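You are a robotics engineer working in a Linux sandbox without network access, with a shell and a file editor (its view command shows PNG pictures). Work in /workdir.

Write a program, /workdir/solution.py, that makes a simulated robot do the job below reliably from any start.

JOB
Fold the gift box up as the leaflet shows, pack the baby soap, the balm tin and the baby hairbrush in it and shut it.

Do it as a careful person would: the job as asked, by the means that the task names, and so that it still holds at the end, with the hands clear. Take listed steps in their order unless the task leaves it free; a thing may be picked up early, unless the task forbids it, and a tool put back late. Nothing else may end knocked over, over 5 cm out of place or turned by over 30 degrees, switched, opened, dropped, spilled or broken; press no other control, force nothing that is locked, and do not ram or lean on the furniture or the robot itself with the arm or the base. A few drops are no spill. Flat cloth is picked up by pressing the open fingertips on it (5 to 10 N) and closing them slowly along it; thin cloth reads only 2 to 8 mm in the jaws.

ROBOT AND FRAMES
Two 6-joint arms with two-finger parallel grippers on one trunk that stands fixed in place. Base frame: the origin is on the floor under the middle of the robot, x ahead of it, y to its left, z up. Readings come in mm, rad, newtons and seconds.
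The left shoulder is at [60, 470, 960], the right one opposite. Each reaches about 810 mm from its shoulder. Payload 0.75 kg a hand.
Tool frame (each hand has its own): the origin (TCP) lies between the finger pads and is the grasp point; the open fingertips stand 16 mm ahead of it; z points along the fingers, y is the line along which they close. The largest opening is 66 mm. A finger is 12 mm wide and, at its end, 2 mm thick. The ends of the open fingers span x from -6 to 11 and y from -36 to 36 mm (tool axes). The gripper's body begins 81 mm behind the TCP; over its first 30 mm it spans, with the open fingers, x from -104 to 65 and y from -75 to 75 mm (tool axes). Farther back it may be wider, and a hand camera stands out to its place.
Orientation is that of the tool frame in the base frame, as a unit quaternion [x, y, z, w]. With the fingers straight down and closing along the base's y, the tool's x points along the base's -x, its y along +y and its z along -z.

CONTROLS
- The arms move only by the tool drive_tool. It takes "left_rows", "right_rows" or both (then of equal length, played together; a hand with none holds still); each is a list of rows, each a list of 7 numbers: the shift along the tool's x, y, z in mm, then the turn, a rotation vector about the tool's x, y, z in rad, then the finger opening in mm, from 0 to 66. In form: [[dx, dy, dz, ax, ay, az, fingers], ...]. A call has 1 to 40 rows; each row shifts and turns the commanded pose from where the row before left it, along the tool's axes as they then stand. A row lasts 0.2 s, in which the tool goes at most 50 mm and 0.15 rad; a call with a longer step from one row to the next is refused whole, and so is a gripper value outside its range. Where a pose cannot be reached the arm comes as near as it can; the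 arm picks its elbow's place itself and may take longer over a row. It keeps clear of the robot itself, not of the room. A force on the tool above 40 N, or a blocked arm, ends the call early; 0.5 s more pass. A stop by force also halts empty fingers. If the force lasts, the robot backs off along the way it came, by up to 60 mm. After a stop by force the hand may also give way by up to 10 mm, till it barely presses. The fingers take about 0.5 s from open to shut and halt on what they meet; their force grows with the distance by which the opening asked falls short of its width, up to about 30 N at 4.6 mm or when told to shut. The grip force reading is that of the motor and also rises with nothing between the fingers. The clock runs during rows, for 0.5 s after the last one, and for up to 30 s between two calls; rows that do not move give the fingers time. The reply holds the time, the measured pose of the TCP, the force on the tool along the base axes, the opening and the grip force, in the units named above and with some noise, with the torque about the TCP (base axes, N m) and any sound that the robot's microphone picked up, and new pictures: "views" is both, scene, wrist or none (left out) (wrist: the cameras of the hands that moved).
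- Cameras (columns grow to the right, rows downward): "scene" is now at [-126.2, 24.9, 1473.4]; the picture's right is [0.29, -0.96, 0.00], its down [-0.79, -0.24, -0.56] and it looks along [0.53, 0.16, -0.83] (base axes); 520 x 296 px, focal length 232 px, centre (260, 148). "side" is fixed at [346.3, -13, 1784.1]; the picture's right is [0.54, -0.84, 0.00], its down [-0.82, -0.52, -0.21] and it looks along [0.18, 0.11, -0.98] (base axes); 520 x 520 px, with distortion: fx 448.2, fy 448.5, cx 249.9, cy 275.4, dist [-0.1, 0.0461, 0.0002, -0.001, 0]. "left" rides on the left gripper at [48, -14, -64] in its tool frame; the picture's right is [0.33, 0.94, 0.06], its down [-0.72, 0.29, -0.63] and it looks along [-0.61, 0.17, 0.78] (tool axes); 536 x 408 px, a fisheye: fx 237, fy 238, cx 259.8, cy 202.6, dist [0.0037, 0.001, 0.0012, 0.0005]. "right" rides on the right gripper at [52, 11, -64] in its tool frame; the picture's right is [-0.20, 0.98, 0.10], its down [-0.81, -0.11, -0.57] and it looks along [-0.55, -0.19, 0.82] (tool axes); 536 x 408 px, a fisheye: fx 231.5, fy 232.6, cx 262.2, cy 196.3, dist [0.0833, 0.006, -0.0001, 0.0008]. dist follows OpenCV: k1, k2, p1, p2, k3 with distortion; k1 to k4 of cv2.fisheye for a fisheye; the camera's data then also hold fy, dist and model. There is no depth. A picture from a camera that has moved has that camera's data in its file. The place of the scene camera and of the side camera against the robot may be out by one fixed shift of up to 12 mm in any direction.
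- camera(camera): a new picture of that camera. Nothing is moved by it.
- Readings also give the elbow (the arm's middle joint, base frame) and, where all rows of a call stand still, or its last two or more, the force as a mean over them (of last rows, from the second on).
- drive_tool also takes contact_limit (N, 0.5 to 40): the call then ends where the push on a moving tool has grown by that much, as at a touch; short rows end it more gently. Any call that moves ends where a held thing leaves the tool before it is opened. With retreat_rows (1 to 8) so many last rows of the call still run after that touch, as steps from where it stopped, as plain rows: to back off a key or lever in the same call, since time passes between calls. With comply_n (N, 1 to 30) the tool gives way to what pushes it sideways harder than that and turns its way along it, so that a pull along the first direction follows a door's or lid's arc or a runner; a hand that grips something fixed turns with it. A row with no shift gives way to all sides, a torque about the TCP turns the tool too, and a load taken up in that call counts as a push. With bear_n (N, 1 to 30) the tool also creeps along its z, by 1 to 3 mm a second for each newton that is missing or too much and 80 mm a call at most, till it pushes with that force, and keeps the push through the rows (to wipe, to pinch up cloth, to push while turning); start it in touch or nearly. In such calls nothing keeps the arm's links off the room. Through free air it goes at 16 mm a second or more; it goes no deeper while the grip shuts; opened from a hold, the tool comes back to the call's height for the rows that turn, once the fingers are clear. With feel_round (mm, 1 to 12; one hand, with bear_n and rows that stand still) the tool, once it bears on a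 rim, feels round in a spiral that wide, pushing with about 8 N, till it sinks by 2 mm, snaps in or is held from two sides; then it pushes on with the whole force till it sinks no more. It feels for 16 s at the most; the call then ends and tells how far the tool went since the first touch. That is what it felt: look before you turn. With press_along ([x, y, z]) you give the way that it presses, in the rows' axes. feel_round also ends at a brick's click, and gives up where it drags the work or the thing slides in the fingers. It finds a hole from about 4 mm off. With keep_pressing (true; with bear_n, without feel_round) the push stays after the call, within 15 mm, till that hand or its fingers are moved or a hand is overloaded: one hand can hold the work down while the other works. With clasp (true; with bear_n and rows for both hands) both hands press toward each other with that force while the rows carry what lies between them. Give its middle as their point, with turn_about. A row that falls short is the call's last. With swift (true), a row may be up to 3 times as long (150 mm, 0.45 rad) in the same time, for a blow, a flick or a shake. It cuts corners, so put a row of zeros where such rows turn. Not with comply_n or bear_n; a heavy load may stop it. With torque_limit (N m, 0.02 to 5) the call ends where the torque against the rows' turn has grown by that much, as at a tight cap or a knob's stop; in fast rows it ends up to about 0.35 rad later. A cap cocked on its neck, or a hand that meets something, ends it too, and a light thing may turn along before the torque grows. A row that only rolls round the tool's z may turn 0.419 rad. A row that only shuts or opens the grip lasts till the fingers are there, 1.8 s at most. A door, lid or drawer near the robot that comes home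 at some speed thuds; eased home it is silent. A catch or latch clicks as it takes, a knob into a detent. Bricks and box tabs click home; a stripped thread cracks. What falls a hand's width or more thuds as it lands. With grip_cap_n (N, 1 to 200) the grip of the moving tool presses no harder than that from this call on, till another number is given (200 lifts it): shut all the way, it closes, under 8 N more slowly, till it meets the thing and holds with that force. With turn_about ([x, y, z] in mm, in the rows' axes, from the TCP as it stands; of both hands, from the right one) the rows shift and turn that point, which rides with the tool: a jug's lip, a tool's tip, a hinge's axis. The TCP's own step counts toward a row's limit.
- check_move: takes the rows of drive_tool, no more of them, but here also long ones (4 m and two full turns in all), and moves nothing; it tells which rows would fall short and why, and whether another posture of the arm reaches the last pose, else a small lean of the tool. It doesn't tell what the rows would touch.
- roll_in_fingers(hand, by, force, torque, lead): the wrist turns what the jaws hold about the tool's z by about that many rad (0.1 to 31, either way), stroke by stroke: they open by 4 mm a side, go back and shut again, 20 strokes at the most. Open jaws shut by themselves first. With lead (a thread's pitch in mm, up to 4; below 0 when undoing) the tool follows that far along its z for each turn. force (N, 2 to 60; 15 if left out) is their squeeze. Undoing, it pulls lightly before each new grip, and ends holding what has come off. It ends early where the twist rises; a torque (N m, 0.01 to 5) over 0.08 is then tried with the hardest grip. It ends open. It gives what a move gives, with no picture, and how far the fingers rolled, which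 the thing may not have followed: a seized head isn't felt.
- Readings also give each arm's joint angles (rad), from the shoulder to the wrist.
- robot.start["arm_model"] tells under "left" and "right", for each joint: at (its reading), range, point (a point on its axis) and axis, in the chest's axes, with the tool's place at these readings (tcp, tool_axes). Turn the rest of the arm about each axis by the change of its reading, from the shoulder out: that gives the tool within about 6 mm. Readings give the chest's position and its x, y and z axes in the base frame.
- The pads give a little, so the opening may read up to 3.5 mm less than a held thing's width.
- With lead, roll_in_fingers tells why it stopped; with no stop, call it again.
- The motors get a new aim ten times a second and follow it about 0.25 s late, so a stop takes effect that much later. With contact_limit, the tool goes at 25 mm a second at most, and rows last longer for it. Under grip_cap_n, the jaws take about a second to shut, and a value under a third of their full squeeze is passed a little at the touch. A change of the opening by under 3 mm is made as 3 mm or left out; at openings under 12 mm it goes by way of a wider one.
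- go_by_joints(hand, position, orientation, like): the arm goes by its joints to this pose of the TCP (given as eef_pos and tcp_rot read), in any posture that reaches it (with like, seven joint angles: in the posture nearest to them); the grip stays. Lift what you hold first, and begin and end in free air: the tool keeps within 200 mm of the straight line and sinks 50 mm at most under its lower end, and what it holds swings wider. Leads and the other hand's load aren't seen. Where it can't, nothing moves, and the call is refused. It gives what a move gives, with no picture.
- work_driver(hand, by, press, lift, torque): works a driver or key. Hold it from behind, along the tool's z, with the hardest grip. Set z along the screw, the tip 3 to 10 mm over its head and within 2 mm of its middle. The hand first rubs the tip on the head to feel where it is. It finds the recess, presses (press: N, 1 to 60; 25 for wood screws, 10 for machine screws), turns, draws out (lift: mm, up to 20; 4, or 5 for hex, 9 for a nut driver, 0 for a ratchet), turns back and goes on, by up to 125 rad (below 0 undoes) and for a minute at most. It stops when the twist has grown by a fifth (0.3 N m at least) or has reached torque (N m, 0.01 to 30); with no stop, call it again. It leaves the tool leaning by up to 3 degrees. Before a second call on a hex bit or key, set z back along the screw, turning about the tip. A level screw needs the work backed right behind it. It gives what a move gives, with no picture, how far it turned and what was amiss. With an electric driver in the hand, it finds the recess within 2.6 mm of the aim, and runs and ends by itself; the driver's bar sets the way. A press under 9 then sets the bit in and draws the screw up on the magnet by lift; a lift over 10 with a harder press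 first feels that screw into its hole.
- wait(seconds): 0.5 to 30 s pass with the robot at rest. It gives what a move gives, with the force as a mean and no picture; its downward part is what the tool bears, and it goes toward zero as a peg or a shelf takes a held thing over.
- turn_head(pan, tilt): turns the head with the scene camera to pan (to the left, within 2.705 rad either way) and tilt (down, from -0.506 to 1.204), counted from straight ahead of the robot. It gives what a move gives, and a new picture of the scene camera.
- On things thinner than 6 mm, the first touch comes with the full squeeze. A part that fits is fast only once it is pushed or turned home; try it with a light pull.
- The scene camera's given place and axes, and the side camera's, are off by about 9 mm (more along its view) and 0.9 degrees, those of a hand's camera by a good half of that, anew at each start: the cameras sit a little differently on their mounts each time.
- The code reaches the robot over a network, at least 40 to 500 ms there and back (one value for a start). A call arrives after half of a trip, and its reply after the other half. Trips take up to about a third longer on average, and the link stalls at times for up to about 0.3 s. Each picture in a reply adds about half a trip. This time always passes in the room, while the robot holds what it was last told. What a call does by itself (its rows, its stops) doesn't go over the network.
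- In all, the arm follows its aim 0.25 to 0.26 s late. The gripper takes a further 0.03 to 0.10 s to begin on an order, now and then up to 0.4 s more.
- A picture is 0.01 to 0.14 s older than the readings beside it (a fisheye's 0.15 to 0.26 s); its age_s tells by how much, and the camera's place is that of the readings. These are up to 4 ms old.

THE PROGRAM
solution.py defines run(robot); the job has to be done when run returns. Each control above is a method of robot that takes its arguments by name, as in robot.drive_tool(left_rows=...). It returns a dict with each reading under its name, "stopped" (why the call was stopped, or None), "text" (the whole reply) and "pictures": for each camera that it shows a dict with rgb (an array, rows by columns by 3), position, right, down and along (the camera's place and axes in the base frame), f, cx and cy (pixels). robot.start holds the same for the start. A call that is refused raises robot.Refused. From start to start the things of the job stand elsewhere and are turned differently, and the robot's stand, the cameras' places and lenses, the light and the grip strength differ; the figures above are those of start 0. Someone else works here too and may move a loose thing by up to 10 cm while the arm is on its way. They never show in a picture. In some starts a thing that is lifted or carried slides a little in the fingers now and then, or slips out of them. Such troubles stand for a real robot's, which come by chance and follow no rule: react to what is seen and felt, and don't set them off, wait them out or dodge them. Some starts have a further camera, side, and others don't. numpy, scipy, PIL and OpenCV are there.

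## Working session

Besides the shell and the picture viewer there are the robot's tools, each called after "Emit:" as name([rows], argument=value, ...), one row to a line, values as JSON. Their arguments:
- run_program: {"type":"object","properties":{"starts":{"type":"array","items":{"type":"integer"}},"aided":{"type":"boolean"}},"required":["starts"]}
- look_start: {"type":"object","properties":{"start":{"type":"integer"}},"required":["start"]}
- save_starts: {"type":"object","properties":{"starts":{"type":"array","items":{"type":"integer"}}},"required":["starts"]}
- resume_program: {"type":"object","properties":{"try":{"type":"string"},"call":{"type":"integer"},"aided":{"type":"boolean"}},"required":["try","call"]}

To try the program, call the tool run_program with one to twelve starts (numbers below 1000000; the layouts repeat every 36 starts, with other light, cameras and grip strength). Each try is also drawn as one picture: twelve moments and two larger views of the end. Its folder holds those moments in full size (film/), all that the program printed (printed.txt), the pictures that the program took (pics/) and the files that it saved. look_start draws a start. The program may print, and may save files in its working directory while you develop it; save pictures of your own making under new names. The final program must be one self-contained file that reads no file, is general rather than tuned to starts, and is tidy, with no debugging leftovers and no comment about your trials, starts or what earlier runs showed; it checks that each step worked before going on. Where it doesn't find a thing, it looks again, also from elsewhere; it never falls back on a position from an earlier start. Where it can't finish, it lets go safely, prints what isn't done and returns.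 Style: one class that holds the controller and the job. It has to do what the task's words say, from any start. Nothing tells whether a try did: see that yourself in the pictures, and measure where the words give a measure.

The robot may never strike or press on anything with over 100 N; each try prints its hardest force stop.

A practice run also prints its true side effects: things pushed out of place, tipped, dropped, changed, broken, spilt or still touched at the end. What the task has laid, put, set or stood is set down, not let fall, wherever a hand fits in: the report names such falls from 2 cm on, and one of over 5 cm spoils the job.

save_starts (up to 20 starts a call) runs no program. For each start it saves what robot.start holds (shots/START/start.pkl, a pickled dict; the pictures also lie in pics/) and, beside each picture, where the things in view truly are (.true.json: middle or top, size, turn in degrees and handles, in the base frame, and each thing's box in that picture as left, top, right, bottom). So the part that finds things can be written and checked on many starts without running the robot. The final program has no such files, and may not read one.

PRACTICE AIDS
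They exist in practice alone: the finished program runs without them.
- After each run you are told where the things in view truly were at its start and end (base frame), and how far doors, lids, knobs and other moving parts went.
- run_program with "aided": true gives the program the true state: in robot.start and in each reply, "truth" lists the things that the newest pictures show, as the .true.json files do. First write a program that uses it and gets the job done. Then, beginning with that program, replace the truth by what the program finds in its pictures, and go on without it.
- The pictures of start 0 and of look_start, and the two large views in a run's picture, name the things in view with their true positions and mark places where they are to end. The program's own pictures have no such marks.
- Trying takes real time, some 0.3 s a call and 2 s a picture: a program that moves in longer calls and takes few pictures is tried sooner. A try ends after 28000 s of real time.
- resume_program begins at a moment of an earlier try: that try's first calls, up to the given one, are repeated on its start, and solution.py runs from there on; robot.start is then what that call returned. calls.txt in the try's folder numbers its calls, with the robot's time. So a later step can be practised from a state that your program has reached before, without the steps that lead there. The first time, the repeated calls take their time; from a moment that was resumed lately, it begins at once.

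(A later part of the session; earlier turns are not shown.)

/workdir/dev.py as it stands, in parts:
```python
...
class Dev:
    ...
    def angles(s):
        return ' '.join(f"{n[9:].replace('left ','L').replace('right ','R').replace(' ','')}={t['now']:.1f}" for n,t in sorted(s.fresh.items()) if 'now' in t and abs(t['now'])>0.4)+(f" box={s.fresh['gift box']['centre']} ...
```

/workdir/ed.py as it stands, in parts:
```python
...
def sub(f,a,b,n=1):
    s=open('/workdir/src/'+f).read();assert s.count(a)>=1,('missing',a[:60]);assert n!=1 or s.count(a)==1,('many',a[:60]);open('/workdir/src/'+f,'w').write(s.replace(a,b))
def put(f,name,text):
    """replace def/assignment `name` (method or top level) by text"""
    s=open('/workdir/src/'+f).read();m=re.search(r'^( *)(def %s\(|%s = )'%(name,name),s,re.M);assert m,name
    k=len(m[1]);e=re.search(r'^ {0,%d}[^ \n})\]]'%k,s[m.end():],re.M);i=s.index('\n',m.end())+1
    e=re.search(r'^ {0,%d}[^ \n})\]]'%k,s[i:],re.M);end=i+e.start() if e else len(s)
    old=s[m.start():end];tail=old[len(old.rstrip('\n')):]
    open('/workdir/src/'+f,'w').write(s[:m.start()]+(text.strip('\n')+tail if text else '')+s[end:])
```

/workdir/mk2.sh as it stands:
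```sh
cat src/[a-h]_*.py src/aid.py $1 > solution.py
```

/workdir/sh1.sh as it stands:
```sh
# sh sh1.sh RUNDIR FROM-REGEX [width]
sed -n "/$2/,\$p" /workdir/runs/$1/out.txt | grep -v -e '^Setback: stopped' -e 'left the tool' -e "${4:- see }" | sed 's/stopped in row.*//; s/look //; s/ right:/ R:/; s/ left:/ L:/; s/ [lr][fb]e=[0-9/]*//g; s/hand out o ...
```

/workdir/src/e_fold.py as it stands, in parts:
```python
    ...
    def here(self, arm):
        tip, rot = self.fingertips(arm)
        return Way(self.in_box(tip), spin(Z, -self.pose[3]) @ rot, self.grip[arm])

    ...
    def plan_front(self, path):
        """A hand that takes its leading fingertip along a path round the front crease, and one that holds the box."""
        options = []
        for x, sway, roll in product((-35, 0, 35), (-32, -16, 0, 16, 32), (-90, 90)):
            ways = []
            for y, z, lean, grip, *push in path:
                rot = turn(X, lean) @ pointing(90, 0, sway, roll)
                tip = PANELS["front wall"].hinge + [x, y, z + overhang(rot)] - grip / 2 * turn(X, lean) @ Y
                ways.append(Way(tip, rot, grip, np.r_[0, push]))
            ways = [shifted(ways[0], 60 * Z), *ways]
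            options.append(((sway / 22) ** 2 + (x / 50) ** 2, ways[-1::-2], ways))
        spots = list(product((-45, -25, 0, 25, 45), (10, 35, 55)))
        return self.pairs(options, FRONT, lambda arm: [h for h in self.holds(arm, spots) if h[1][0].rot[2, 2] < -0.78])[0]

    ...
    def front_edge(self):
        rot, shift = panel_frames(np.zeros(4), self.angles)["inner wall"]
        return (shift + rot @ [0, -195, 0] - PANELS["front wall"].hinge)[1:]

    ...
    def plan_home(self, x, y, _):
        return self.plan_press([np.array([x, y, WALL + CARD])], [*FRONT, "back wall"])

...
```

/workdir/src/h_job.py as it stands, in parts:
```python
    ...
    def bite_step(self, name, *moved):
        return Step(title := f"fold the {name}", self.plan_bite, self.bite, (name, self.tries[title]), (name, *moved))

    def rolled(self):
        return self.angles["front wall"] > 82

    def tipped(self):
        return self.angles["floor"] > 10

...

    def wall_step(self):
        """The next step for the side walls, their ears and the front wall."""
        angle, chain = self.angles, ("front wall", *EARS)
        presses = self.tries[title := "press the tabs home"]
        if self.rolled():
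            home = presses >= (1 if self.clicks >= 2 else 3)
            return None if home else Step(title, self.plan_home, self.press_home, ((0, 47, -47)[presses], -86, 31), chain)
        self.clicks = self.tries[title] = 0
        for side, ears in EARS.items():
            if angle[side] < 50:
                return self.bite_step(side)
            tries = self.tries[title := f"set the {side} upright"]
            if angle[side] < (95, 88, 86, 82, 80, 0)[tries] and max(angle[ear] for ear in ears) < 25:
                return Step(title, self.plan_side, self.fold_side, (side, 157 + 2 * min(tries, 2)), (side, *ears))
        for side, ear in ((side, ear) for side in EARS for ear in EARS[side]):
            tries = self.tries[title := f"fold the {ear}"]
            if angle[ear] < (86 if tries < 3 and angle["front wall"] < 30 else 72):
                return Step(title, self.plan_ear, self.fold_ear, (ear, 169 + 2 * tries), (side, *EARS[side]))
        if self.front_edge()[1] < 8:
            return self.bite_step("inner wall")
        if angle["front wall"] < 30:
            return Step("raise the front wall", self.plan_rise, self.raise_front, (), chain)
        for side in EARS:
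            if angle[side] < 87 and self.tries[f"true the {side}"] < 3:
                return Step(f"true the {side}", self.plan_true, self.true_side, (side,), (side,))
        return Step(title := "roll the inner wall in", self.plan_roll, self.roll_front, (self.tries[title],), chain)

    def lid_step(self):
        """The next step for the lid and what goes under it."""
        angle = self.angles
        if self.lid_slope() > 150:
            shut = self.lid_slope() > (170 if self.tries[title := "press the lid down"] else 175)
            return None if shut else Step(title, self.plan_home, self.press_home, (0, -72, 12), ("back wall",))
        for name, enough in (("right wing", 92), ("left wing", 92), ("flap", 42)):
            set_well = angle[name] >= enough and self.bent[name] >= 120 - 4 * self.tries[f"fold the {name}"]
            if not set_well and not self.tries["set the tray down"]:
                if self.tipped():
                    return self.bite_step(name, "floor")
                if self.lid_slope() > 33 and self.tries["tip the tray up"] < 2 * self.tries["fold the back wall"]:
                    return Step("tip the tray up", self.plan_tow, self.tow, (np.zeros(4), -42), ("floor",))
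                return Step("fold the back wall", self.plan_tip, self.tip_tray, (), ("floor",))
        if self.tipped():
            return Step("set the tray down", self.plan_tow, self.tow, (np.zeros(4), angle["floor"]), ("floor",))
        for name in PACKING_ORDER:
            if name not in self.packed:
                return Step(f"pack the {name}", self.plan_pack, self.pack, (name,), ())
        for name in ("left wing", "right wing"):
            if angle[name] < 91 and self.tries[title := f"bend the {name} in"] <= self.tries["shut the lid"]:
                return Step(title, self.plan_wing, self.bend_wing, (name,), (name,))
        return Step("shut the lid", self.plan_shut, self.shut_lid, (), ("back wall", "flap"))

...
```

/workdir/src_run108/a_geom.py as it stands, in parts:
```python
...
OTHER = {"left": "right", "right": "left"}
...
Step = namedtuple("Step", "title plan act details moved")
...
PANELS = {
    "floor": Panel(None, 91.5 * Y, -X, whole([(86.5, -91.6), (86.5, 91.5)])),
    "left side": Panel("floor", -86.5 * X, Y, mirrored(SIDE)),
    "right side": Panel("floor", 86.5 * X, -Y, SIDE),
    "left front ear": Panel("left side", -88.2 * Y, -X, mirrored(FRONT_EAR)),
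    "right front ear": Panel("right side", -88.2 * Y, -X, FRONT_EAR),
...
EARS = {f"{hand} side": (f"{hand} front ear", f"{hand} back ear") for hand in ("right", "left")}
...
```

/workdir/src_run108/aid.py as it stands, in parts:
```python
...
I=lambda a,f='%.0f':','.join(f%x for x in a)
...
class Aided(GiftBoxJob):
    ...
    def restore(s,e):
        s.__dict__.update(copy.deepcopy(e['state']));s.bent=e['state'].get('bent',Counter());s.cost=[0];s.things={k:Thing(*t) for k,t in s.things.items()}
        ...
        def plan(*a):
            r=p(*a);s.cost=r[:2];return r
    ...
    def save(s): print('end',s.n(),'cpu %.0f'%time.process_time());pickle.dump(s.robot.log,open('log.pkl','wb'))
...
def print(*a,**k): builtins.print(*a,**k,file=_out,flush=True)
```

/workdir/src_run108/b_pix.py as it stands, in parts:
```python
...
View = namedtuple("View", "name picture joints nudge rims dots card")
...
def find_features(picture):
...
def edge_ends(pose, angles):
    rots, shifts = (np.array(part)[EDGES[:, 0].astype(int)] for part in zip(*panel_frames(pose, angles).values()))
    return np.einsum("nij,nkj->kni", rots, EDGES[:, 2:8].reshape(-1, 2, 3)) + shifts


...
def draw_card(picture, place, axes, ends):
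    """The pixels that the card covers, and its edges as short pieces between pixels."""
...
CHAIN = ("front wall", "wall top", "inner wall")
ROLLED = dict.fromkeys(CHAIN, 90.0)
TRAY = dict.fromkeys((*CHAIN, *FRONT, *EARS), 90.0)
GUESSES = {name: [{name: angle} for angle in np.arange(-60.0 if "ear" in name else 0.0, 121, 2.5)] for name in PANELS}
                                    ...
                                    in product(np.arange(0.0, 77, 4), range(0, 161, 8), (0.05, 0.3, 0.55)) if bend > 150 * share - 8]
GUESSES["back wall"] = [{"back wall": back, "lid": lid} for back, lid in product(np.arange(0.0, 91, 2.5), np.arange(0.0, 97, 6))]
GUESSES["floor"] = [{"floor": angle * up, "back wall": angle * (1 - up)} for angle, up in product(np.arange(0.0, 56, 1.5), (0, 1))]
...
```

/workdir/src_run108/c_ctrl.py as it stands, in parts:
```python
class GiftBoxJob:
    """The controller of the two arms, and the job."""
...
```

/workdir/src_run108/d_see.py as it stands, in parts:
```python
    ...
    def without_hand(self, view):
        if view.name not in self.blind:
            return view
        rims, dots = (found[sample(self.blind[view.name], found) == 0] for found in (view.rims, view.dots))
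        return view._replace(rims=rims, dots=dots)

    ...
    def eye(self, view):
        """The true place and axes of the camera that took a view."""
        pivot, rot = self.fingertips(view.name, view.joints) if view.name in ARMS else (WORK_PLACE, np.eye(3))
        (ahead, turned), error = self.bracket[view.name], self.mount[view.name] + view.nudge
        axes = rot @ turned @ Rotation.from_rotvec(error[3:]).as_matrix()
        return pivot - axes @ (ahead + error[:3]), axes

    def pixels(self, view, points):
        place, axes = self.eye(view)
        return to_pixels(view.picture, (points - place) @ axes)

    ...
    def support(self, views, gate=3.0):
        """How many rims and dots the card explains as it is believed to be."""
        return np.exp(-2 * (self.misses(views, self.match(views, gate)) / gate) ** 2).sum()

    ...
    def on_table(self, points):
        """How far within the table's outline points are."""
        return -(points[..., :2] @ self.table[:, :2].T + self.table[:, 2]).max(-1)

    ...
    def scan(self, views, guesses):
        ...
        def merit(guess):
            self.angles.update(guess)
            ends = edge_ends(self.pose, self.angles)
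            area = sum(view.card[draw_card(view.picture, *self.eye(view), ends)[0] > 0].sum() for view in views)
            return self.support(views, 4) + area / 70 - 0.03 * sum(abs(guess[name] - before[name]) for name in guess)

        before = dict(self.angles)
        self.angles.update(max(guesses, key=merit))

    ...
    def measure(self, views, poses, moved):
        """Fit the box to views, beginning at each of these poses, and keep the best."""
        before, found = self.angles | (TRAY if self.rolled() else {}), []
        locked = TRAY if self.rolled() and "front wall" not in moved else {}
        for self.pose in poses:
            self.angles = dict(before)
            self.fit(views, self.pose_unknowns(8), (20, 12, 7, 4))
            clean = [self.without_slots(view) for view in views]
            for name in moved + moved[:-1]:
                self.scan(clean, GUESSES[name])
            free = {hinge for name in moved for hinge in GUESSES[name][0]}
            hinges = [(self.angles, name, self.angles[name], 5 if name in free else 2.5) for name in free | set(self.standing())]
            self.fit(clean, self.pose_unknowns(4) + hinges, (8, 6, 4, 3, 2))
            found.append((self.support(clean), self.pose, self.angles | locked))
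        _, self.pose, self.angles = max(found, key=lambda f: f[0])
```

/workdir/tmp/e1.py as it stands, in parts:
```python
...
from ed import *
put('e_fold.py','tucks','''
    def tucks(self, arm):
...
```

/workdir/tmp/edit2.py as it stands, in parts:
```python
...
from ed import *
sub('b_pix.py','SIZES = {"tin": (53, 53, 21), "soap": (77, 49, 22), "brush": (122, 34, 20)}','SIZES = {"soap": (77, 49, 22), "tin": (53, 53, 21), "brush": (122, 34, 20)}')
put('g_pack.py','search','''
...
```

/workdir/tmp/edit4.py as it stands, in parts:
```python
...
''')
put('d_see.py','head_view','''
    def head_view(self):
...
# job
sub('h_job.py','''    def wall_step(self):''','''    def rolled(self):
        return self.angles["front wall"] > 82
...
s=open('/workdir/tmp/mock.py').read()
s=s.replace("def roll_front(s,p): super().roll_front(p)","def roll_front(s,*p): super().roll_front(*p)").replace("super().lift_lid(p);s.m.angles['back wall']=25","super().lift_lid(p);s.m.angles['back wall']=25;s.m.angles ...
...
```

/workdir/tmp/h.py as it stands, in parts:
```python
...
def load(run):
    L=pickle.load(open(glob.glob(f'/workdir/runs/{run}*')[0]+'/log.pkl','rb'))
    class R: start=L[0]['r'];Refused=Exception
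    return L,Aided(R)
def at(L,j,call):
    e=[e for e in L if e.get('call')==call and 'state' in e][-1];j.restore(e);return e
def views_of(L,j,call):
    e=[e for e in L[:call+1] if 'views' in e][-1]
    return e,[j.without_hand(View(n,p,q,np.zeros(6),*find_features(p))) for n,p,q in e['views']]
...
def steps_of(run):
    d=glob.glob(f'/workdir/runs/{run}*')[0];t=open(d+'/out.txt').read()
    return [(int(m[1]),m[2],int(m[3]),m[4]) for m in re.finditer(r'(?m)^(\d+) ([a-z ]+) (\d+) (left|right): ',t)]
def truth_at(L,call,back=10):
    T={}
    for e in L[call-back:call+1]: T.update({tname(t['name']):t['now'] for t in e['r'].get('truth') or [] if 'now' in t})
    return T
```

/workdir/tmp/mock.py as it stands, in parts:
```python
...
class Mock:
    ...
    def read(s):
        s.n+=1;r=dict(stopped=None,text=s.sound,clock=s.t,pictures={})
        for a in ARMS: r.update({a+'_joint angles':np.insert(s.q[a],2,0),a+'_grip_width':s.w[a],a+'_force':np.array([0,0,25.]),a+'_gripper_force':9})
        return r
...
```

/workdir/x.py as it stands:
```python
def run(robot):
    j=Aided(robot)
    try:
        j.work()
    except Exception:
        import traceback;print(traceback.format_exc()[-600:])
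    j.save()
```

```bash
cd /workdir && sed -n 156,170p src/c_ctrl.py; sed -n 181,211p src/c_ctrl.py; sed -n 231,256p src/c_ctrl.py; cat > tmp/c20.py <<'E'
exec(open('/workdir/tmp/h.py').read())
for run in sys.argv[1:]:
    run=run.split('/')[-1];L,j=load(run);S=steps_of(run);out=[]
    looks=[e['call'] for e in L if e.get('mark')=='look']
    for c,t,cost,arm in S:
        if t.startswith('roll') or t.startswith('raise'):
            b=max(x for x in looks if x<c);a=min(x for x in looks if x>c);at(L,j,b);j.reading=L[c-4]['r'];h=j.here(OTHER[arm]);T=truth_at(L,a)
            out.append(f"{t[:5]} ({I(h.tip[:2])}) z({I(h.rot[:2,2],'%.2f')}) {T.get('left back ear',0):.0f},{T.get('right back ear',0):.0f}")
    print(run[-3:],*out,sep=' | ');del L
E
export OMP_NUM_THREADS=1; python tmp/c20.py runs/107_* runs/108_*
```

```text
    def clearance(self, arm, q, grip, panels, touching=True):
        """Room between each ball of an arm and the table, the robot's plate, the leaflet, loose things and these panels."""
        balls = arm_balls(arm, q + self.offsets[arm], grip) + self.shift[arm]
        as_robot_sees = arm_balls(arm, q) - [self.shyness, 0, self.shyness + 12]      # open, and pressing down
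        room = np.minimum(plate_distance(balls), plate_distance(as_robot_sees))
        clutter = np.vstack([self.leaflet] + [outline_of(thing) for thing in self.things.values() if self.packed < set(SIZES)])
        room = np.minimum(room, cKDTree(clutter).query(balls, distance_upper_bound=90 + self.margin)[0])
        frames = panel_frames(self.pose, self.angles)
        table = balls[..., 2] - self.pose[2] - RADII
        card = card_distance(balls, {name: frames[name] for name in panels}) - RADII
        if touching:
            table[..., :FINGER_BALLS] += 30
            card[..., :FINGER_BALLS] = 3 * card[..., :FINGER_BALLS] + 6
        return np.minimum(room - RADII, np.minimum(table, card)) - self.margin

    def rate(self, arm, options, panels):
        """(cost, option, joint angles) for those options (own cost, ways, details) that an arm can do, best first."""
        if not options:
            return []
        rot = spin(Z, self.pose[3])
        tips = np.array([[way.tip for way in option[1]] for option in options]) @ rot.T + self.pose[:3]
        q = self.solve(arm, tips, rot @ np.array([[way.rot for way in option[1]] for option in options]))
        spare = np.minimum(q - JOINT_LOW, JOINT_HIGH - q).min((1, 2))
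        able = np.flatnonzero((spare > 0) & (abs(np.diff(q, axis=1)).max((1, 2), initial=0) < 2))
        if not len(able):
            return []
        room = self.clearance(arm, q[able], [[way.grip for way in options[i][1]] for i in able], panels).min((1, 2))
        costs = np.array([options[i][0] for i in able]) + crowding(room) + 40 * np.maximum(0.15 - spare[able], 0)
        return [(costs[i], options[able[i]], q[able[i]]) for i in np.argsort(costs) if np.isfinite(costs[i])]

    def choose(self, options, panels=(), arms=ARMS):
        """The best (cost, arm, option) for a step that one hand does alone."""
        best = [(cost, arm, option) for arm in arms for cost, option, _ in self.rate(arm, options, panels)[:1]]
        if not best:
            raise Setback("out of reach")
        return min(best, key=lambda b: b[0])

    def side_axes(self, side):
        """The way up a side wall that is propped from within, and the way in from its face."""
        rot = turn(PANELS[side].axis, min(self.angles[side], 85))
        return rot @ unit(PANELS[side].hinge), rot @ Z

    def borne(self, spot):
        """Whether the table is under a spot of the box, so that it can be pressed."""
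        return self.on_table(self.pose[:3] + spin(Z, self.pose[3]) @ spot) > 8

    def pairs(self, options, moving, helps, propped=None, count=1):
        """The best (cost, working arm, its option, the other's ways) for a step that needs both hands."""
        found = []
        for arm in ARMS:
            works = self.rate(arm, options, self.standing(but=moving))
            holds = works and self.rate(OTHER[arm], helps(OTHER[arm]), [name for name in self.standing() if name != propped])
            if not holds:
                continue
            hold_costs = np.array([hold[0] for hold in holds])
            hold_balls = arm_balls(OTHER[arm], np.array([hold[2][1] for hold in holds])).reshape(-1, 3)
            for cost, option, q in works[:30]:
                if len(found) == count and cost + hold_costs[0] >= found[-1][0]:
                    break
                gaps = (cdist(hold_balls, arm_balls(arm, q).reshape(-1, 3)) - np.tile(RADII, len(q))).min(1)
                total = cost + hold_costs + crowding(1.5 * (gaps.reshape(-1, len(RADII)) - RADII).min(1) - 9 - self.shyness)
                if np.isfinite(total.min()):
                    found = sorted(found + [(total.min(), arm, option, holds[total.argmin()][1][1])], key=lambda f: f[0])[:count]
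        if not found:
            raise Setback("out of reach")
        return found

    def route(self, arm, stops):
        path, last = [], self.aim[arm]
        for q in stops:
            tcp, rot, _, _ = forward(arm, np.linspace(last, q, 11))
            fastest = max(np.linalg.norm(np.diff(tcp, axis=0), axis=1).max() / 40,
216 | raise (-24,13) z(0.16,-0.19) 98,94 | roll  (-1,55) z(-0.01,-0.36) 98,94
218 | raise (-23,13) z(0.07,-0.24) 92,94 | roll  (-45,54) z(-0.00,-0.00) 93,94
220 | raise (46,39) z(0.34,0.10) 94,94 | roll  (-26,10) z(0.04,-0.36) 93,94
221 | raise (0,10) z(0.04,-0.45) 93,94 | roll  (-1,55) z(0.02,-0.26) 93,94
228 | raise (-0,38) z(-0.01,0.01) 94,89 | roll  (-1,54) z(-0.05,-0.35) 94,90 | roll  (-133,-435) z(0.10,0.04) 93,88
233 | raise (25,57) z(0.19,0.18) 94,92 | roll  (-45,55) z(0.00,0.00) 94,92
234 | raise (1,38) z(-0.00,0.01) 94,92 | roll  (-45,55) z(0.01,-0.01) 91,92
235 | raise (-1,38) z(-0.01,0.00) 96,92 | roll  (-25,56) z(0.20,0.16) 96,92
237 | raise (-1,38) z(-0.01,0.01) 91,90 | roll  (-25,56) z(-0.05,-0.35) 90,91
238 | raise (-43,13) z(0.00,0.00) 99,97 | roll  (-1,54) z(0.08,-0.50) 99,97
239 | raise (-44,12) z(-0.01,0.01) 94,91 | roll  (2,55) z(0.07,-0.51) 94,91 | roll  (-1,53) z(0.07,-0.51) 94,91
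240 | raise (1,38) z(-0.01,0.00) 93,88 | roll  (-46,56) z(-0.00,-0.00) 93,88
222 | raise (-45,14) z(-0.01,0.01) 90,92 | roll  (-25,54) z(0.20,-0.17) 86,92
224 | raise (2,38) z(-0.01,0.00) 89,89 | roll  (-1,54) z(-0.05,-0.36) 84,89
231 | raise (-26,13) z(0.14,-0.20) 94,87 | roll  (-2,54) z(-0.05,-0.36) 94,88
241 | raise (1,38) z(-0.01,0.00) 91,88 | roll  (-1,53) z(-0.03,-0.36) 90,88
242 | raise (1,38) z(-0.00,0.01) 92,89 | roll  (-26,55) z(-0.08,-0.35) 93,89
244 | raise (25,58) z(0.19,0.17) 90,90 | roll  (-27,56) z(0.15,-0.20) 90,90
245 | raise (1,37) z(0.00,0.00) 91,89 | roll  (1,55) z(-0.03,-0.36) 91,86
246 | raise (1,39) z(-0.01,0.01) 93,89 | roll  (-0,55) z(-0.04,-0.36) 93,90
247 | raise (27,59) z(0.19,0.18) 93,89 | roll  (1,58) z(-0.04,-0.36) 93,89
248 | raise (46,13) z(0.17,-0.18) 96,90 | roll  (-27,56) z(0.16,-0.19) 96,90
250 | raise (46,14) z(0.16,-0.19) 93,88 | roll  (-1,54) z(0.08,-0.50) 91,87
251 | raise (2,38) z(-0.00,0.00) 90,92 | roll  (-45,55) z(-0.04,-0.36) 75,92
```

```bash
cd /workdir && grep -n "WALL_GRASPS =" -A2 src/*.py; cat > tmp/ed1.py <<'E'
import sys;sys.path.insert(0,'/workdir')
from ed import *
sub('e_fold.py','''spots = list(product((-45, -25, 0, 25, 45), (10, 35, 55)))''','''spots = [spot for spot in product((-45, -25, 0, 25, 45), (10, 35, 55)) if np.hypot(*spot) < 65]      # clear of the back ears''')
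put('h_job.py','wall_step','''    def ear_step(self, ears, enough):
        """The step for the first of these ears that is not folded far enough, if any."""
        for ear in ears:
            tries, side = self.tries[title := f"fold the {ear}"], PANELS[ear].parent
            if self.angles[ear] < (enough if tries < 4 else 72):
                return Step(title, self.plan_ear, self.fold_ear, (ear, 169 + 2 * min(tries, 2)), (side, *EARS[side]))
        return None

    def lowering_step(self, title):
        return Step(title, self.plan_tow, self.tow, (np.zeros(4), self.angles["floor"]), ("floor",))

    def wall_step(self):
        """The next step for the side walls, their ears and the front wall."""
        angle, chain, (front_ears, back_ears) = self.angles, ("front wall", *EARS), zip(*EARS.values())
        presses = self.tries[title := "press the tabs home"]
        if self.rolled():
            if presses < (1 if self.clicks >= 2 else 3):
                return Step(title, self.plan_home, self.press_home, ((0, 47, -47)[presses], -86, 31), chain)
            return None if self.tries["fold the back wall"] else self.ear_step(back_ears, 83)
        self.clicks = self.tries[title] = 0
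        if self.tipped():
            return self.lowering_step("lower the tray")
        for side, ears in EARS.items():
            if angle[side] < 50:
                return self.bite_step(side)
            tries = self.tries[title := f"set the {side} upright"]
            if angle[side] < (95, 88, 86, 82, 80, 0)[tries] and max(angle[ear] for ear in ears) < 25:
                return Step(title, self.plan_side, self.fold_side, (side, 157 + 2 * min(tries, 2)), (side, *ears))
        if step := self.ear_step(sum(EARS.values(), ()), 86 if angle["front wall"] < 30 else 72):
            return step
        if self.front_edge()[1] < 8:
            return self.bite_step("inner wall")
        if angle["front wall"] < 30:
            return Step("raise the front wall", self.plan_rise, self.raise_front, (), chain)
        for side in EARS:
            if angle[side] < 87 and self.tries[f"true the {side}"] < 3:
                return Step(f"true the {side}", self.plan_true, self.true_side, (side,), (side,))
        return Step(title := "roll the inner wall in", self.plan_roll, self.roll_front, (self.tries[title],), chain)
''')
sub('h_job.py','''angle, chain, (front_ears, back_ears) = self.angles, ("front wall", *EARS), zip(*EARS.values())''','''angle, chain, back_ears = self.angles, ("front wall", *EARS), [back for _, back in EARS.values()]''')
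sub('h_job.py','''return Step("set the tray down", self.plan_tow, self.tow, (np.zeros(4), angle["floor"]), ("floor",))''','''return self.lowering_step("set the tray down")''')
sub('h_job.py','''self.tip_tray, (), ("floor",))''','''self.tip_tray, (), ("floor", "front wall"))''')
sub('d_see.py','''        locked = TRAY if self.rolled() and "front wall" not in moved else {}
''','')
sub('d_see.py','''            free = {hinge for''','''            locked = TRAY if self.rolled() and moved[:1] != ("front wall",) else {}
            free = {hinge for''')
E
python tmp/ed1.py; sh mk2.sh x.py; cat > tmp/c21.py <<'E'
exec(open('/workdir/tmp/h.py').read())
for run in sys.argv[1:]:
    run=run.split('/')[-1];L,j=load(run);S=steps_of(run);out=[]
    looks=[e['call'] for e in L if e.get('mark')=='look']
    for c,t,cost,arm in S:
        if t=='back wall':
            a=min(x for x in looks if x>c);at(L,j,a);e,V=views_of(L,j,a);j.restore(dict(state=e['before']));t0=time.time()
            log=[];sc=j.scan
            def scan(views,guesses):
                if guesses is GUESSES['front wall']:
                    b=dict(j.angles);M=[]
                    for g in guesses:
                        j.angles.update(g);ends=edge_ends(j.pose,j.angles)
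                        M.append(j.support(views,4)+sum(v.card[draw_card(v.picture,*j.eye(v),ends)[0]>0].sum() for v in views)/70-0.03*sum(abs(g[n]-b[n]) for n in g))
                    k=int(np.argmax(M[1:]))+1;log.append(f'rolled {M[0]:.0f} other {M[k]:.0f} {I(guesses[k].values())}');j.angles.update(guesses[int(np.argmax(M))])
                else: sc(views,guesses)
            j.scan=scan
            GiftBoxJob.measure(j,V,[j.pose.copy()],('floor','front wall'))
            print(run[-3:],a,*log,'floor %.0f fw %.0f'%(j.angles['floor'],j.angles['front wall']),'%.0fs'%(time.time()-t0));del j.scan
            break
    del L
E
export OMP_NUM_THREADS=1; (python tmp/c21.py runs/108_* > tmp/o1.txt 2>&1 &) ; timeout 560 python tmp/c21.py runs/107_*; cat tmp/o1.txt
```

```text
src/a_geom.py:264:WALL_GRASPS = [(x, -88.2, 90, 40) for x in (-30, 0, 30)] + [(x, y, 0, 30) for x in (-86.5, 86.5) for y in (-25, 10)]
src/a_geom.py-265-BITE_TILT, RELEASE_TILT, BITE_PRESS = 35.0, 42.0, 25.0
src/a_geom.py-266-# The leading fingertip's way down the inner wall, from the front crease: y, z, lean, opening, push along y and z.
216 747 rolled 1962 other 1855 76,53,43 floor 38 fw 90 11s
218 786 rolled 2195 other 2101 76,53,43 floor 38 fw 90 10s
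220 855 rolled 2401 other 2244 76,88,72 floor 33 fw 90 10s
221 779 rolled 1965 other 1963 76,48,40 floor 36 fw 90 10s
228 875 rolled 2331 other 2228 76,88,72 floor 38 fw 90 10s
233 820 rolled 2127 other 2069 76,53,43 floor 36 fw 90 12s
234 763 rolled 2143 other 2086 76,84,68 floor 35 fw 90 13s
235 764 rolled 2005 other 1917 76,53,43 floor 39 fw 90 11s
237 745 rolled 2111 other 2018 76,88,72 floor 38 fw 90 10s
238 830 rolled 1791 other 1736 76,29,67 floor 36 fw 90 10s
239 786 rolled 1811 other 1740 76,53,43 floor 39 fw 90 10s
240 753 rolled 1929 other 1835 76,53,43 floor 37 fw 90 10s
222 855 rolled 2056 other 1961 76,57,47 floor 37 fw 90 10s
224 756 rolled 2020 other 1943 76,53,43 floor 37 fw 90 10s
231 798 rolled 2080 other 2026 76,84,68 floor 36 fw 90 10s
241 771 rolled 2175 other 2050 76,88,72 floor 37 fw 90 10s
242 1000 rolled 2331 other 2196 76,88,72 floor 36 fw 90 10s
244 847 rolled 2349 other 2263 76,88,72 floor 36 fw 90 10s
245 747 rolled 2231 other 2170 76,48,112 floor 36 fw 90 10s
246 784 rolled 1811 other 1761 76,88,72 floor 37 fw 90 10s
247 836 rolled 2157 other 2101 76,29,67 floor 37 fw 90 10s
248 756 rolled 1784 other 1745 76,88,72 floor 37 fw 90 9s
250 792 rolled 1970 other 1908 76,29,67 floor 37 fw 90 11s
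251 819 rolled 1932 other 2155 56,34,78 floor 36 fw 55 11s
```

```bash
cd /workdir && cat > tmp/ed1.py <<'E'
import sys;sys.path.insert(0,'/workdir')
from ed import *
sub('b_pix.py','''GUESSES["back wall"] =''','''GUESSES["wall top"] = [ROLLED] + [dict(zip(CHAIN, sprung)) for sprung in product(np.arange(36.0, 61, 4), (35.0, 50.0), (60.0, 75.0))]
GUESSES["back wall"] =''')
sub('h_job.py','''("floor", "front wall"))''','''("floor", "wall top"))''')
sub('d_see.py','''moved[:1] != ("front wall",)''','''"front wall" not in moved''')
E
python tmp/ed1.py; sh mk2.sh x.py; sed -i "s/GUESSES\['front wall'\]/GUESSES['wall top']/; s/('floor','front wall')/('floor','wall top')/" tmp/c21.py; export OMP_NUM_THREADS=1; python tmp/c21.py runs/107_start221 runs/108_start248 runs/108_start246 runs/108_start251
cat > tmp/c22.py <<'E'
exec(open('/workdir/tmp/h.py').read())
L,j=load('108_start251');at(L,j,768);s=j.wall_step();print(s.title,s.plan(*s.details)[:2])
at(L,j,690);s=j.wall_step();p=s.plan(*s.details);print(s.title,p[:2],p[3][1].tip)
at(L,j,819);j.angles.update(zip(CHAIN,(55,40,70)));s=j.wall_step();p=s.plan(*s.details);print(s.title,p[:2],p[2][1][-3].tip)
E
python tmp/c22.py
```

```text
221 779 rolled 1965 other 1952 36,35,60 floor 36 fw 90 2s
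248 756 rolled 1784 other 1728 60,50,75 floor 37 fw 90 2s
246 784 rolled 1811 other 1732 60,50,75 floor 37 fw 90 2s
251 819 rolled 1932 other 2159 56,35,75 floor 36 fw 55 2s
fold the left back ear (np.float64(11.73041367981835), 'left')
roll the inner wall in (np.float64(7.671482860020561), 'right') [ 0.   55.    4.06]
lower the tray (np.float64(2.966109798756475), 'left') [-86.5 -25.   33. ]
```

```bash
cd /workdir && cat > tmp/ed1.py <<'E'
import sys;sys.path.insert(0,'/workdir')
from ed import *
sub('d_see.py','''area / 70 - 0.03 * sum(abs(guess[name] - before[name]) for name in guess)

        before = dict(self.angles)
''','''area / 70 - firmness * sum(abs(guess[name] - before[name]) for name in guess)

        before, firmness = dict(self.angles), 0.5 if self.rolled() and ROLLED in guesses else 0.03
''')
sub('h_job.py','''(np.zeros(4), self.angles["floor"]), ("floor",))''','''(np.zeros(4), self.angles["floor"]), ("floor", "wall top"))''')
E
python tmp/ed1.py; cat src/g_pack.py; grep -n "no tin\|see tin" runs/108_start242/out.txt | head -40 | cut -c1-110
```

```text
    # ---- Carrying the loose things

    def adopt(self, name, found, least, believed):
        """Know a thing by the best of these sightings, if it is good enough. One at the believed place needs less."""
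        scores = [score + 0.1 * (believed is not None and np.linalg.norm(thing.centre - believed.centre) < 20)
                  for score, thing in found]
        if max(scores, default=0) > least:
            self.things[name] = found[np.argmax(scores)][1]

    def find_things(self, view):
        """Follow the things on the table in a view of the head, and search for those whose place is not known."""
        for name, thing in list(self.things.items()):
            if name not in self.packed:
                found = self.sightings(view, name, thing.centre, (220, 220), 4, headings(name, 15))
                self.adopt(name, [f for f in found if np.linalg.norm(f[1].centre - thing.centre) < 130], 0.46, thing)
        for name in SIZES:
            if name not in self.things:
                self.search(name)

    def spot(self, view, name, place, least):
        """Whether a hand's view shows a thing at or near a place. The thing is then known as seen there."""
        believed, found = self.things.pop(name, None), []
        for _, rough in self.sightings(view, name, place, (150, 150), 3, headings(name, 10))[:2]:
            found += self.sightings(view, name, rough.centre, (90, 90), 1.5, rough.heading + np.arange(-6, 7, 2))[:1]
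        self.adopt(name, found, least, believed)
        return name in self.things

    def close_look(self, name, place, aside, least):
        centre = self.in_box(place)
        if not self.spot(self.hand_view(centre + aside + 190 * Z, centre + 50 * RING), name, place, least):
            raise Setback(f"no {name} is seen at {place[:2].round()}")

    def search(self, name, *places):
        """Look closely for a thing: at these places, where the head sees something like it, in the box, and all over."""
        middle = np.array([480, 0, self.pose[2]])
        likely = [thing.centre for _, thing in self.sightings(self.head_view(), name, middle, (300, 620), 4, headings(name, 15))]
        places = (*places, *likely[:3], self.pose[:3], *middle + list(product((-150, 80), (-120, 120, -360, 360), [0])))
        for (aside, least), place in product(((ZERO, 0.56), (50 * Y - 70 * X, 0.47)), places):
            if self.attempt(self.close_look, name, place, aside, least):
                return
        raise Setback(f"the {name} is not to be found")

    def grasps(self, name):
        """For each hand and each tilt of it, the best (cost, way) to take a thing."""
        thing, options = self.things[name], []
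        centre, heading = self.in_box(thing.centre), thing.heading - np.degrees(self.pose[3])
        along, sways = turn(Z, heading) @ X, (0, 10, 18, 25, 31, 37) if name == "brush" else (0, 8, 14)
        for about, lean, sway in product(range(0, 360, 30 if name == "tin" else 180), range(-45, 46, 9), {*sways, *np.negative(sways)}):
            rot = pointing(heading + about, lean, sway)
            height = overhang(rot) + GRIP_WIDTH[name] / 2 * abs(rot[2, 1]) + 2.5 * (name != "brush")
            tip = np.r_[centre[:2], GRIP_HEIGHT[name]] + rot[:, 2] * (height - GRIP_HEIGHT[name]) / rot[2, 2]
            if name == "brush":                               # by the handle, clear of the head's flare
                tip -= (5 + 10 * max(0, -rot[:, 2] @ along)) * along
            grasp = Way(tip, rot, min(66.0, GRIP_WIDTH[name] + 24))
            options.append(((lean / 25) ** 2 + (sway / 10) ** 2, [drawn_back(grasp), shifted(grasp, 40 * Z), grasp], (lean, sway)))
        del self.things[name]
        best = {arm: {tilt: (cost, ways[-1]) for cost, (_, ways, tilt), _ in self.rate(arm, options, self.standing())[::-1]}
                for arm in ARMS}
        self.things[name] = thing
        return best

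    def plan_carry(self, name, places, arms=ARMS):
        """The best (cost, arm, grasp, release, thing as laid) that take a thing to one of these places (cost, thing)."""
        grasps, thing, plans = self.grasps(name), self.things.pop(name), []
        for arm in arms:
            near = sorted((place for place in places if np.linalg.norm(place[1].centre - SHOULDER[arm]) < 720), key=lambda p: p[0])
            options = []
            for (cost, grasp), (own, laid) in product(grasps[arm].values(), near[:60] + near[60::19]):
                rot = turn(Z, laid.heading - thing.heading)
                tip = rot @ (grasp.tip - self.in_box(thing.centre)) + self.in_box(laid.centre)
                release = Way(tip, rot @ grasp.rot, GRIP_WIDTH[name] + 12)
                options.append((cost + own, [shifted(release, 70 * Z), release], (grasp, release, laid)))
            plans += [(cost, arm, *option[2]) for cost, option, _ in self.rate(arm, options, self.standing())[:1]]
        self.things[name] = thing
        if not plans:
            raise Setback(f"the {name} is out of reach")
        return min(plans, key=lambda plan: plan[0])

    def hover(self, name, places):
        """Bring an open hand over a thing and follow it until it is seen to lie as planned."""
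        for _ in range(4):
            _, arm, grasp, _, _ = self.plan_carry(name, places)
            self.park(OTHER[arm])
            self.reach(arm, drawn_back(grasp))
            before = self.things[name].centre
            if not self.spot(self.snap(arm), name, before, 0.52):
                self.search(name, before)
            if np.linalg.norm(self.things[name].centre - before) < 15:
                self.park(OTHER[arm])
                return self.plan_carry(name, places, [arm])
        raise Setback(f"the {name} does not lie still")

    def shut_on(self, arm, way, force):
        """Shut the jaws gently until they stand, easing them off what they bear on."""
        for _ in range(10):
            before = self.opening(arm)
            self.move({arm: [way._replace(grip=0.0)] * 4}, grip_cap_n=force)
            if self.reading[arm + "_force"][2] > 12:
                way = shifted(way, Z)
            elif before - self.opening(arm) < 2:
                break
        return self.opening(arm)

    def set_down(self, arm, way, lift, width):
        held = way._replace(grip=0.0)
        self.reach(arm, shifted(held, lift))
        self.settle(arm, within=2.5)
        for ways in ([shifted(held, 12 * Z)], [held._replace(push=-1.5 * Z)]):
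            if self.opening(arm) < width / 2:
                raise Setback("the thing has slipped out of the fingers")
            self.move({arm: ways}, pace=12)
        self.carrying = None
        self.move({arm: [way._replace(grip=min(66.0, width + 14))] * 3}, grip_cap_n=FIRM)
        self.withdraw(arm, by=80)

    def carry(self, name, places):
        _, arm, grasp, release, laid = self.hover(name, places)
        lift, raised = (72 if self.standing() else 40) * Z, abs(grasp.rot[2, 1]) * (grasp.grip - GRIP_WIDTH[name]) / 2 * Z
        nearer = ZERO
        if abs(grasp.rot[2, 1]) > 0.35:                       # so slanted a grip may not last, so it first draws the thing in
            room = self.room_from([self.pose], outline_of(self.things[name]))
            nearer = -np.clip(room - 10, 0, 40) * unit(grasp.rot[:, 2] * [1, 1, 0])
        self.reach(arm, shifted(grasp, 55 * Z))
        self.move({arm: [shifted(grasp, raised + 28 * Z)]})
        self.settle(arm, within=2)
        self.move({arm: [shifted(grasp, raised)]}, pace=10)
        width = self.shut_on(arm, grasp._replace(push=-1.5 * Z), GENTLE)
        del self.things[name]
        self.packed.discard(name)
        if not -13 < width - GRIP_WIDTH[name] < 8:
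            raise Setback(f"the {name} is not in the hand")
        self.carrying = arm
        try:
            self.move({arm: [shifted(grasp, nearer + by)._replace(grip=0.0) for by in (ZERO, 15 * Z, lift)]}, pace=15)
            self.set_down(arm, release, lift, width)
        except Setback:
            if self.carrying and self.shut_on(arm, self.here(arm), GENTLE) > width / 2:
                self.withdraw(arm, by=40)
                self.set_down(arm, grasp, lift, width)
            raise
        finally:
            self.carrying = None
        self.things[name] = laid

    def places(self, name, centres, turns):
        """A thing as it would lie at these centres and headings, its outlines, and its room from the other things."""
        laid = [Thing(centre + SIZES[name][2] / 2 * Z, heading, np.array(SIZES[name])) for centre, heading in product(centres, turns)]
        outlines = np.array([outline_of(thing)[::2] for thing in laid])
        gaps = [distance_to(thing, outlines) for other, thing in self.things.items() if other != name]
        return laid, outlines, np.min([cKDTree(self.leaflet).query(outlines)[0], *gaps], axis=(0, 2))

    def room_from(self, poses, points):
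        return np.min([card_distance(points, panel_frames(pose, self.angles | {"floor": 0})) for pose in poses], axis=(0, -1))

    def places_aside(self, name, poses):
        """Free places on the table; the better the clearer of these poses of the box and the nearer the right hand."""
        centres = level_grid(np.array([470, -250, self.pose[2] - 1]), (220, 280), 20).reshape(-1, 3)
        laid, outlines, room = self.places(name, centres[self.on_table(centres) > 35], range(0, 360, 45))
        edge, in_way = self.on_table(outlines).min(1), self.room_from(poses, outlines)
        costs = crowding(edge) + crowding(room - 5) + crowding(self.room_from([self.pose], outlines) - 5)
        costs += np.interp(in_way, (20, 28, 70), (40, 6, 0)) + np.linalg.norm(outlines.mean(1)[:, :2] - [400, -360], axis=1) / 40
        return [place for place in zip(costs, laid) if np.isfinite(place[0])]

    def clear_way(self, poses, room=14):
        """Put aside what would lie close to the box in these poses."""
        for _ in range(8):
            in_way = [name for name, thing in self.things.items()
                      if name not in self.contents() and self.room_from(poses, outline_of(thing)) < room]
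            if not in_way:
                return
            name = min(in_way, key=lambda name: self.things[name].centre[1])
            self.attempt(self.carry, name, self.places_aside(name, poses))
            self.find_things(self.head_view())
        raise Setback("there is no room for the box")

    def inset(self, outlines):
        """How far outlines lie within the part of the floor that the wings and the flap leave free, along x and y."""
        return (FREE_FLOOR[1] - abs(self.in_box(outlines)[..., :2] - FREE_FLOOR[0])).min(-2)

    def places_inside(self, name):
        """Free places in the box; the better the farther in a corner, while there is more to pack."""
        centres = self.pose[:3] + level_grid(np.r_[FREE_FLOOR[0], CARD / 2], (56, 56), 4).reshape(-1, 3) @ spin(Z, self.pose[3]).T
        laid, outlines, room = self.places(name, centres, np.degrees(self.pose[3]) + np.arange(0, 360, 30 if name == "tin" else 90))
        inset, more = self.inset(outlines), len(SIZES) - len(self.packed | {name})
        costs = np.where(inset.min(1) < 0, np.inf, crowding(2 * room - 5) + more * inset.sum(1) / 4)
        return [place for place in zip(costs, laid) if np.isfinite(place[0])]

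    def plan_pack(self, _):
        corner = [(cost, [Way(np.full(3, 45.0), rot)], None) for rot, cost in zip(ANY_TURNS, ANY_COSTS)]
        return self.choose(corner, self.standing(), ["right"])

    def pack(self, _, name):
        """Take a thing into the box, or nearer to the right hand where no hand reaches both."""
        if name not in self.things:
            self.search(name)
        self.carry(name, self.places_inside(name) + [(cost + 60, laid) for cost, laid in self.places_aside(name, [self.pose])])

    def lying_inside(self, slack):
        return {name for name, thing in self.things.items() if self.inset(outline_of(thing)).min() > -slack}

    def contents(self):
        return self.packed | self.lying_inside(40) if self.rolled() else self.packed

    def check_contents(self):
        """See whether the things that should be in the open box lie well there."""
        inside = [name for name in SIZES if name in self.contents()]
        if inside and self.lid_slope() < 70:
            view = self.hand_view(200 * Z, 70 * RING)
            self.things = {name: thing for name, thing in self.things.items() if name not in inside}
            for name in 2 * inside:                           # each stands out better once the others are known
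                if name not in self.things:
                    self.spot(view, name, self.pose[:3], 0.56)
            for name in inside:
                if name not in self.things:
                    self.search(name, self.pose[:3])
            self.packed = {name for name in SIZES if name in self.lying_inside(11 + 2 * self.tries[f"pack the {name}"])}
3:47 see tin None 0.54 
4:Setback: no tin is seen at [ 264. -184.]
5:53 see tin None 0.43 
6:Setback: no tin is seen at [ 524. -184.]
7:59 see tin None 0.40 
8:Setback: no tin is seen at [ 512. -268.]
9:65 see tin None 0.00 
10:Setback: no tin is seen at [394.  64.]
11:71 see tin None 0.55 
12:Setback: no tin is seen at [ 330. -120.]
13:77 see tin None 0.00 
14:Setback: no tin is seen at [330. 120.]
15:83 see tin None 0.00 
16:Setback: no tin is seen at [ 330. -360.]
17:90 see tin None 0.00 
18:Setback: no tin is seen at [330. 360.]
19:97 see tin None 0.46 
20:Setback: no tin is seen at [ 560. -120.]
21:104 see tin None 0.00 
22:Setback: no tin is seen at [560. 120.]
23:111 see tin None 0.00 
24:Setback: no tin is seen at [ 560. -360.]
25:118 see tin None 0.00 
26:Setback: no tin is seen at [560. 360.]
27:124 see tin 261,-187,-6 0.71 err 6,-3
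35:174 see tin None 0.00 
36:180 see tin None 0.48 
37:Setback: no tin is seen at [ 261. -187.]
38:186 see tin None 0.54 
39:Setback: no tin is seen at [ 256. -272.]
40:192 see tin None 0.00 
41:Setback: no tin is seen at [394.  64.]
42:198 see tin None 0.28 
43:Setback: no tin is seen at [ 330. -120.]
44:204 see tin None 0.00 
45:Setback: no tin is seen at [330. 120.]
46:210 see tin None 0.35 
47:Setback: no tin is seen at [ 330. -360.]
48:217 see tin None 0.00 
49:Setback: no tin is seen at [330. 360.]
```

```bash
cd /workdir && sed -n 27,70p runs/108_start242/out.txt | grep -v "no tin\|None" | cut -c1-120; sh mk2.sh x.py; cat > tmp/c23.py <<'E'
exec(open('/workdir/tmp/h.py').read())
L,j=load('108_start242');ims=[]
for c in (47,174,180):
    st,(n,p,q),name,a=L[c]['spots'][0];j.restore(dict(state=st));v=j.without_hand(View(n,p,q,np.zeros(6),*find_features(p)))
    print(c,a,j.on_table(np.array([253,-188,0.])),j.on_table(np.array([261,-187,0.])))
    im=p['rgb'].copy();px=j.pixels(v,np.array([[253,-188,j.pose[2]+10]]))[0];cv2.circle(im,tuple(np.int32(px).tolist()),3,(255,0,0));ims.append(im)
Image.fromarray(np.hstack(ims)).save('tmp/v.png')
E
python tmp/c23.py
```

```text
124 see tin 261,-187,-6 0.71 err 6,-3
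130 see brush 528,-227,90 0.70 err 7,2,5
133 see brush 528,-224,90 0.59 err 7,5,5
   ! 140 row 6 (right hand): the held thing left the tool
Setback: stopped in row 6 (right hand): the held thing left the tool; the commanded pose is now the measured one
153 see brush 534,-230,84 0.64 err 6,2,5
156 see brush 536,-226,84 0.60 err 8,5,5
168 laid brush 390,-370,315
251 see tin 256,-274,0 0.59 err 7,-1
255 see tin 252,-276,0 0.46 err 2,-2
266 laid tin 450,-310,90
272 see soap 385,-190,264 0.73 err -1,-4,-1
283 laid soap 330,-450,135
286 slide from 394,64,738,5 gap 21,-44,0,-5 l(0,280)62 r(0,-170)45
358 cal 416,21,737,-0 err 1,3,0 0.9,0.6,-0.6,-4.1,-3.9,-8.1 -15,0,-0 0.0,0.0,-0.1,0.5,2.0,-1.5 9,1,1 cpu 47
358 slide from 416,21,737,-0 gap -16,19,0,0 l(0,280)26 r(0,-170)25
381 look
394 right side 4 left: 404 look rs=17
418 right side 4 left: 428 look d(-3,1,0,-0) rs=30/28
440 right side 4 left: 450 look d(-3,1,0,0) rs=42/39
462 right side 4 left: 472 look d(-4,1,-0,-0) rs=69/67
47 (array([ 264.  , -184.  ,  747.23]), 0.56) 13.978686113487441 21.948865621919396
174 (array([ 261.  , -187.  ,  747.23]), 0.52) 13.978686113487441 21.948865621919396
180 (array([ 261.  , -187.  ,  747.23]), 0.56) 13.978686113487441 21.948865621919396
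```

View /workdir/tmp/v.png

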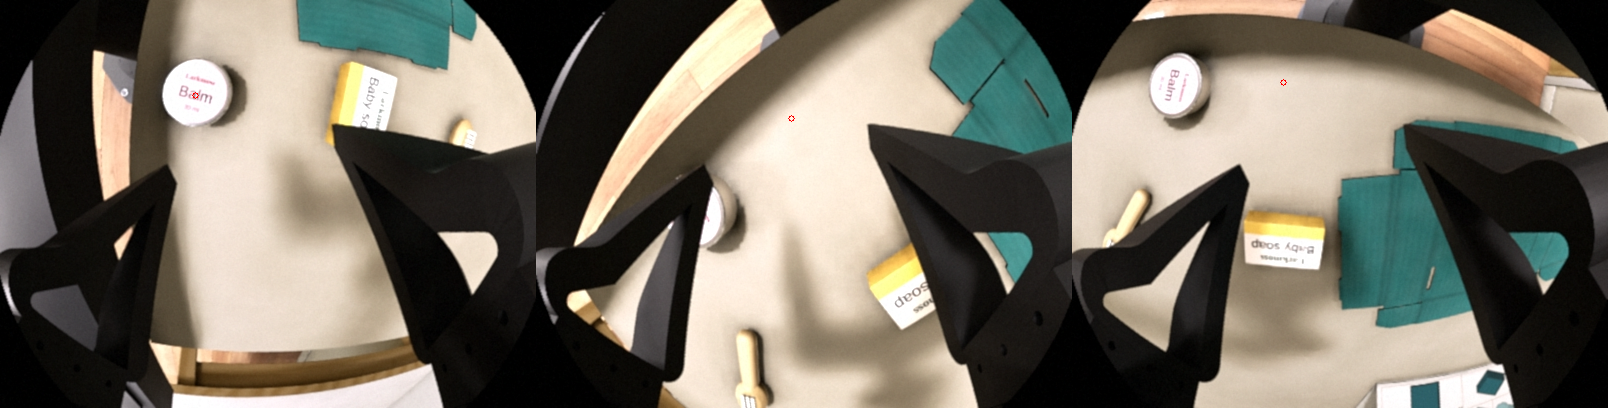

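```bash
cd /workdir && sh sh1.sh 108_start231 'set the tray' 150 XXX
```

```text
1071 set the tray down 3 L: 1080 d(2,5,-0,1) floor=-0 bw=31/34 lid=3/-1
1084 see brush 624,-191,224 0.73 err -2,-0,0
1101 laid brush 419,-5,188
1101 pack the brush 2 R: 1110 bw=31/34 lid=2/-1 rw=99/96
1113 see brush 417,-3,188 0.79 err -4,2,1
1117 see soap 384,-252,0 0.75 err -1,0,2
1129 laid soap 369,67,278
1129 pack the soap 2 R: 1138 lid=2/-1 rw=100/96
1141 see soap 367,61,276 0.72 err -5,2,0
1141 see brush 416,-6,188 0.79 err -6,-1,1
1145 see tin 288,-274,0 0.63 err 3,-2
1157 laid tin 436,84,248
1157 pack the tin 2 R: 1166 d(-3,52,-0,7) bw=31/34 lid=3/-1 rw=100/96
1169 see soap 364,106,282 0.87 err -3,-0,0
1169 see tin 439,91,0 0.72 err 1,-1
1169 see brush 425,34,192 0.78 err -4,-3,-1
1169 pack the brush 7 R: Setback: the brush is out of reach
1181 bw=30/34 lid=4/-1 rw=100/96
1184 see soap 362,106,102 0.84 err -4,0,-180
1184 see tin 438,89,0 0.78 err 1,-3
1184 see brush 425,34,192 0.74 err -4,-3,-1
1184 pack the brush 7 R: Setback: the brush is out of reach
1196 bw=30/34 lid=5/-1 rw=100/96
1199 see soap 362,108,282 0.83 err -4,1,0
1199 see tin 435,90,0 0.76 err -2,-2
1199 see brush 425,36,192 0.83 err -4,-2,-1
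1227 shut the lid 0 L: 1240 d(3,-9,-0,-1) bw=89 lid=98/94 lw=88/92 rw=103/95 flap=68/86
The box is folded, packed and shut.
end 1241 cpu 283
```

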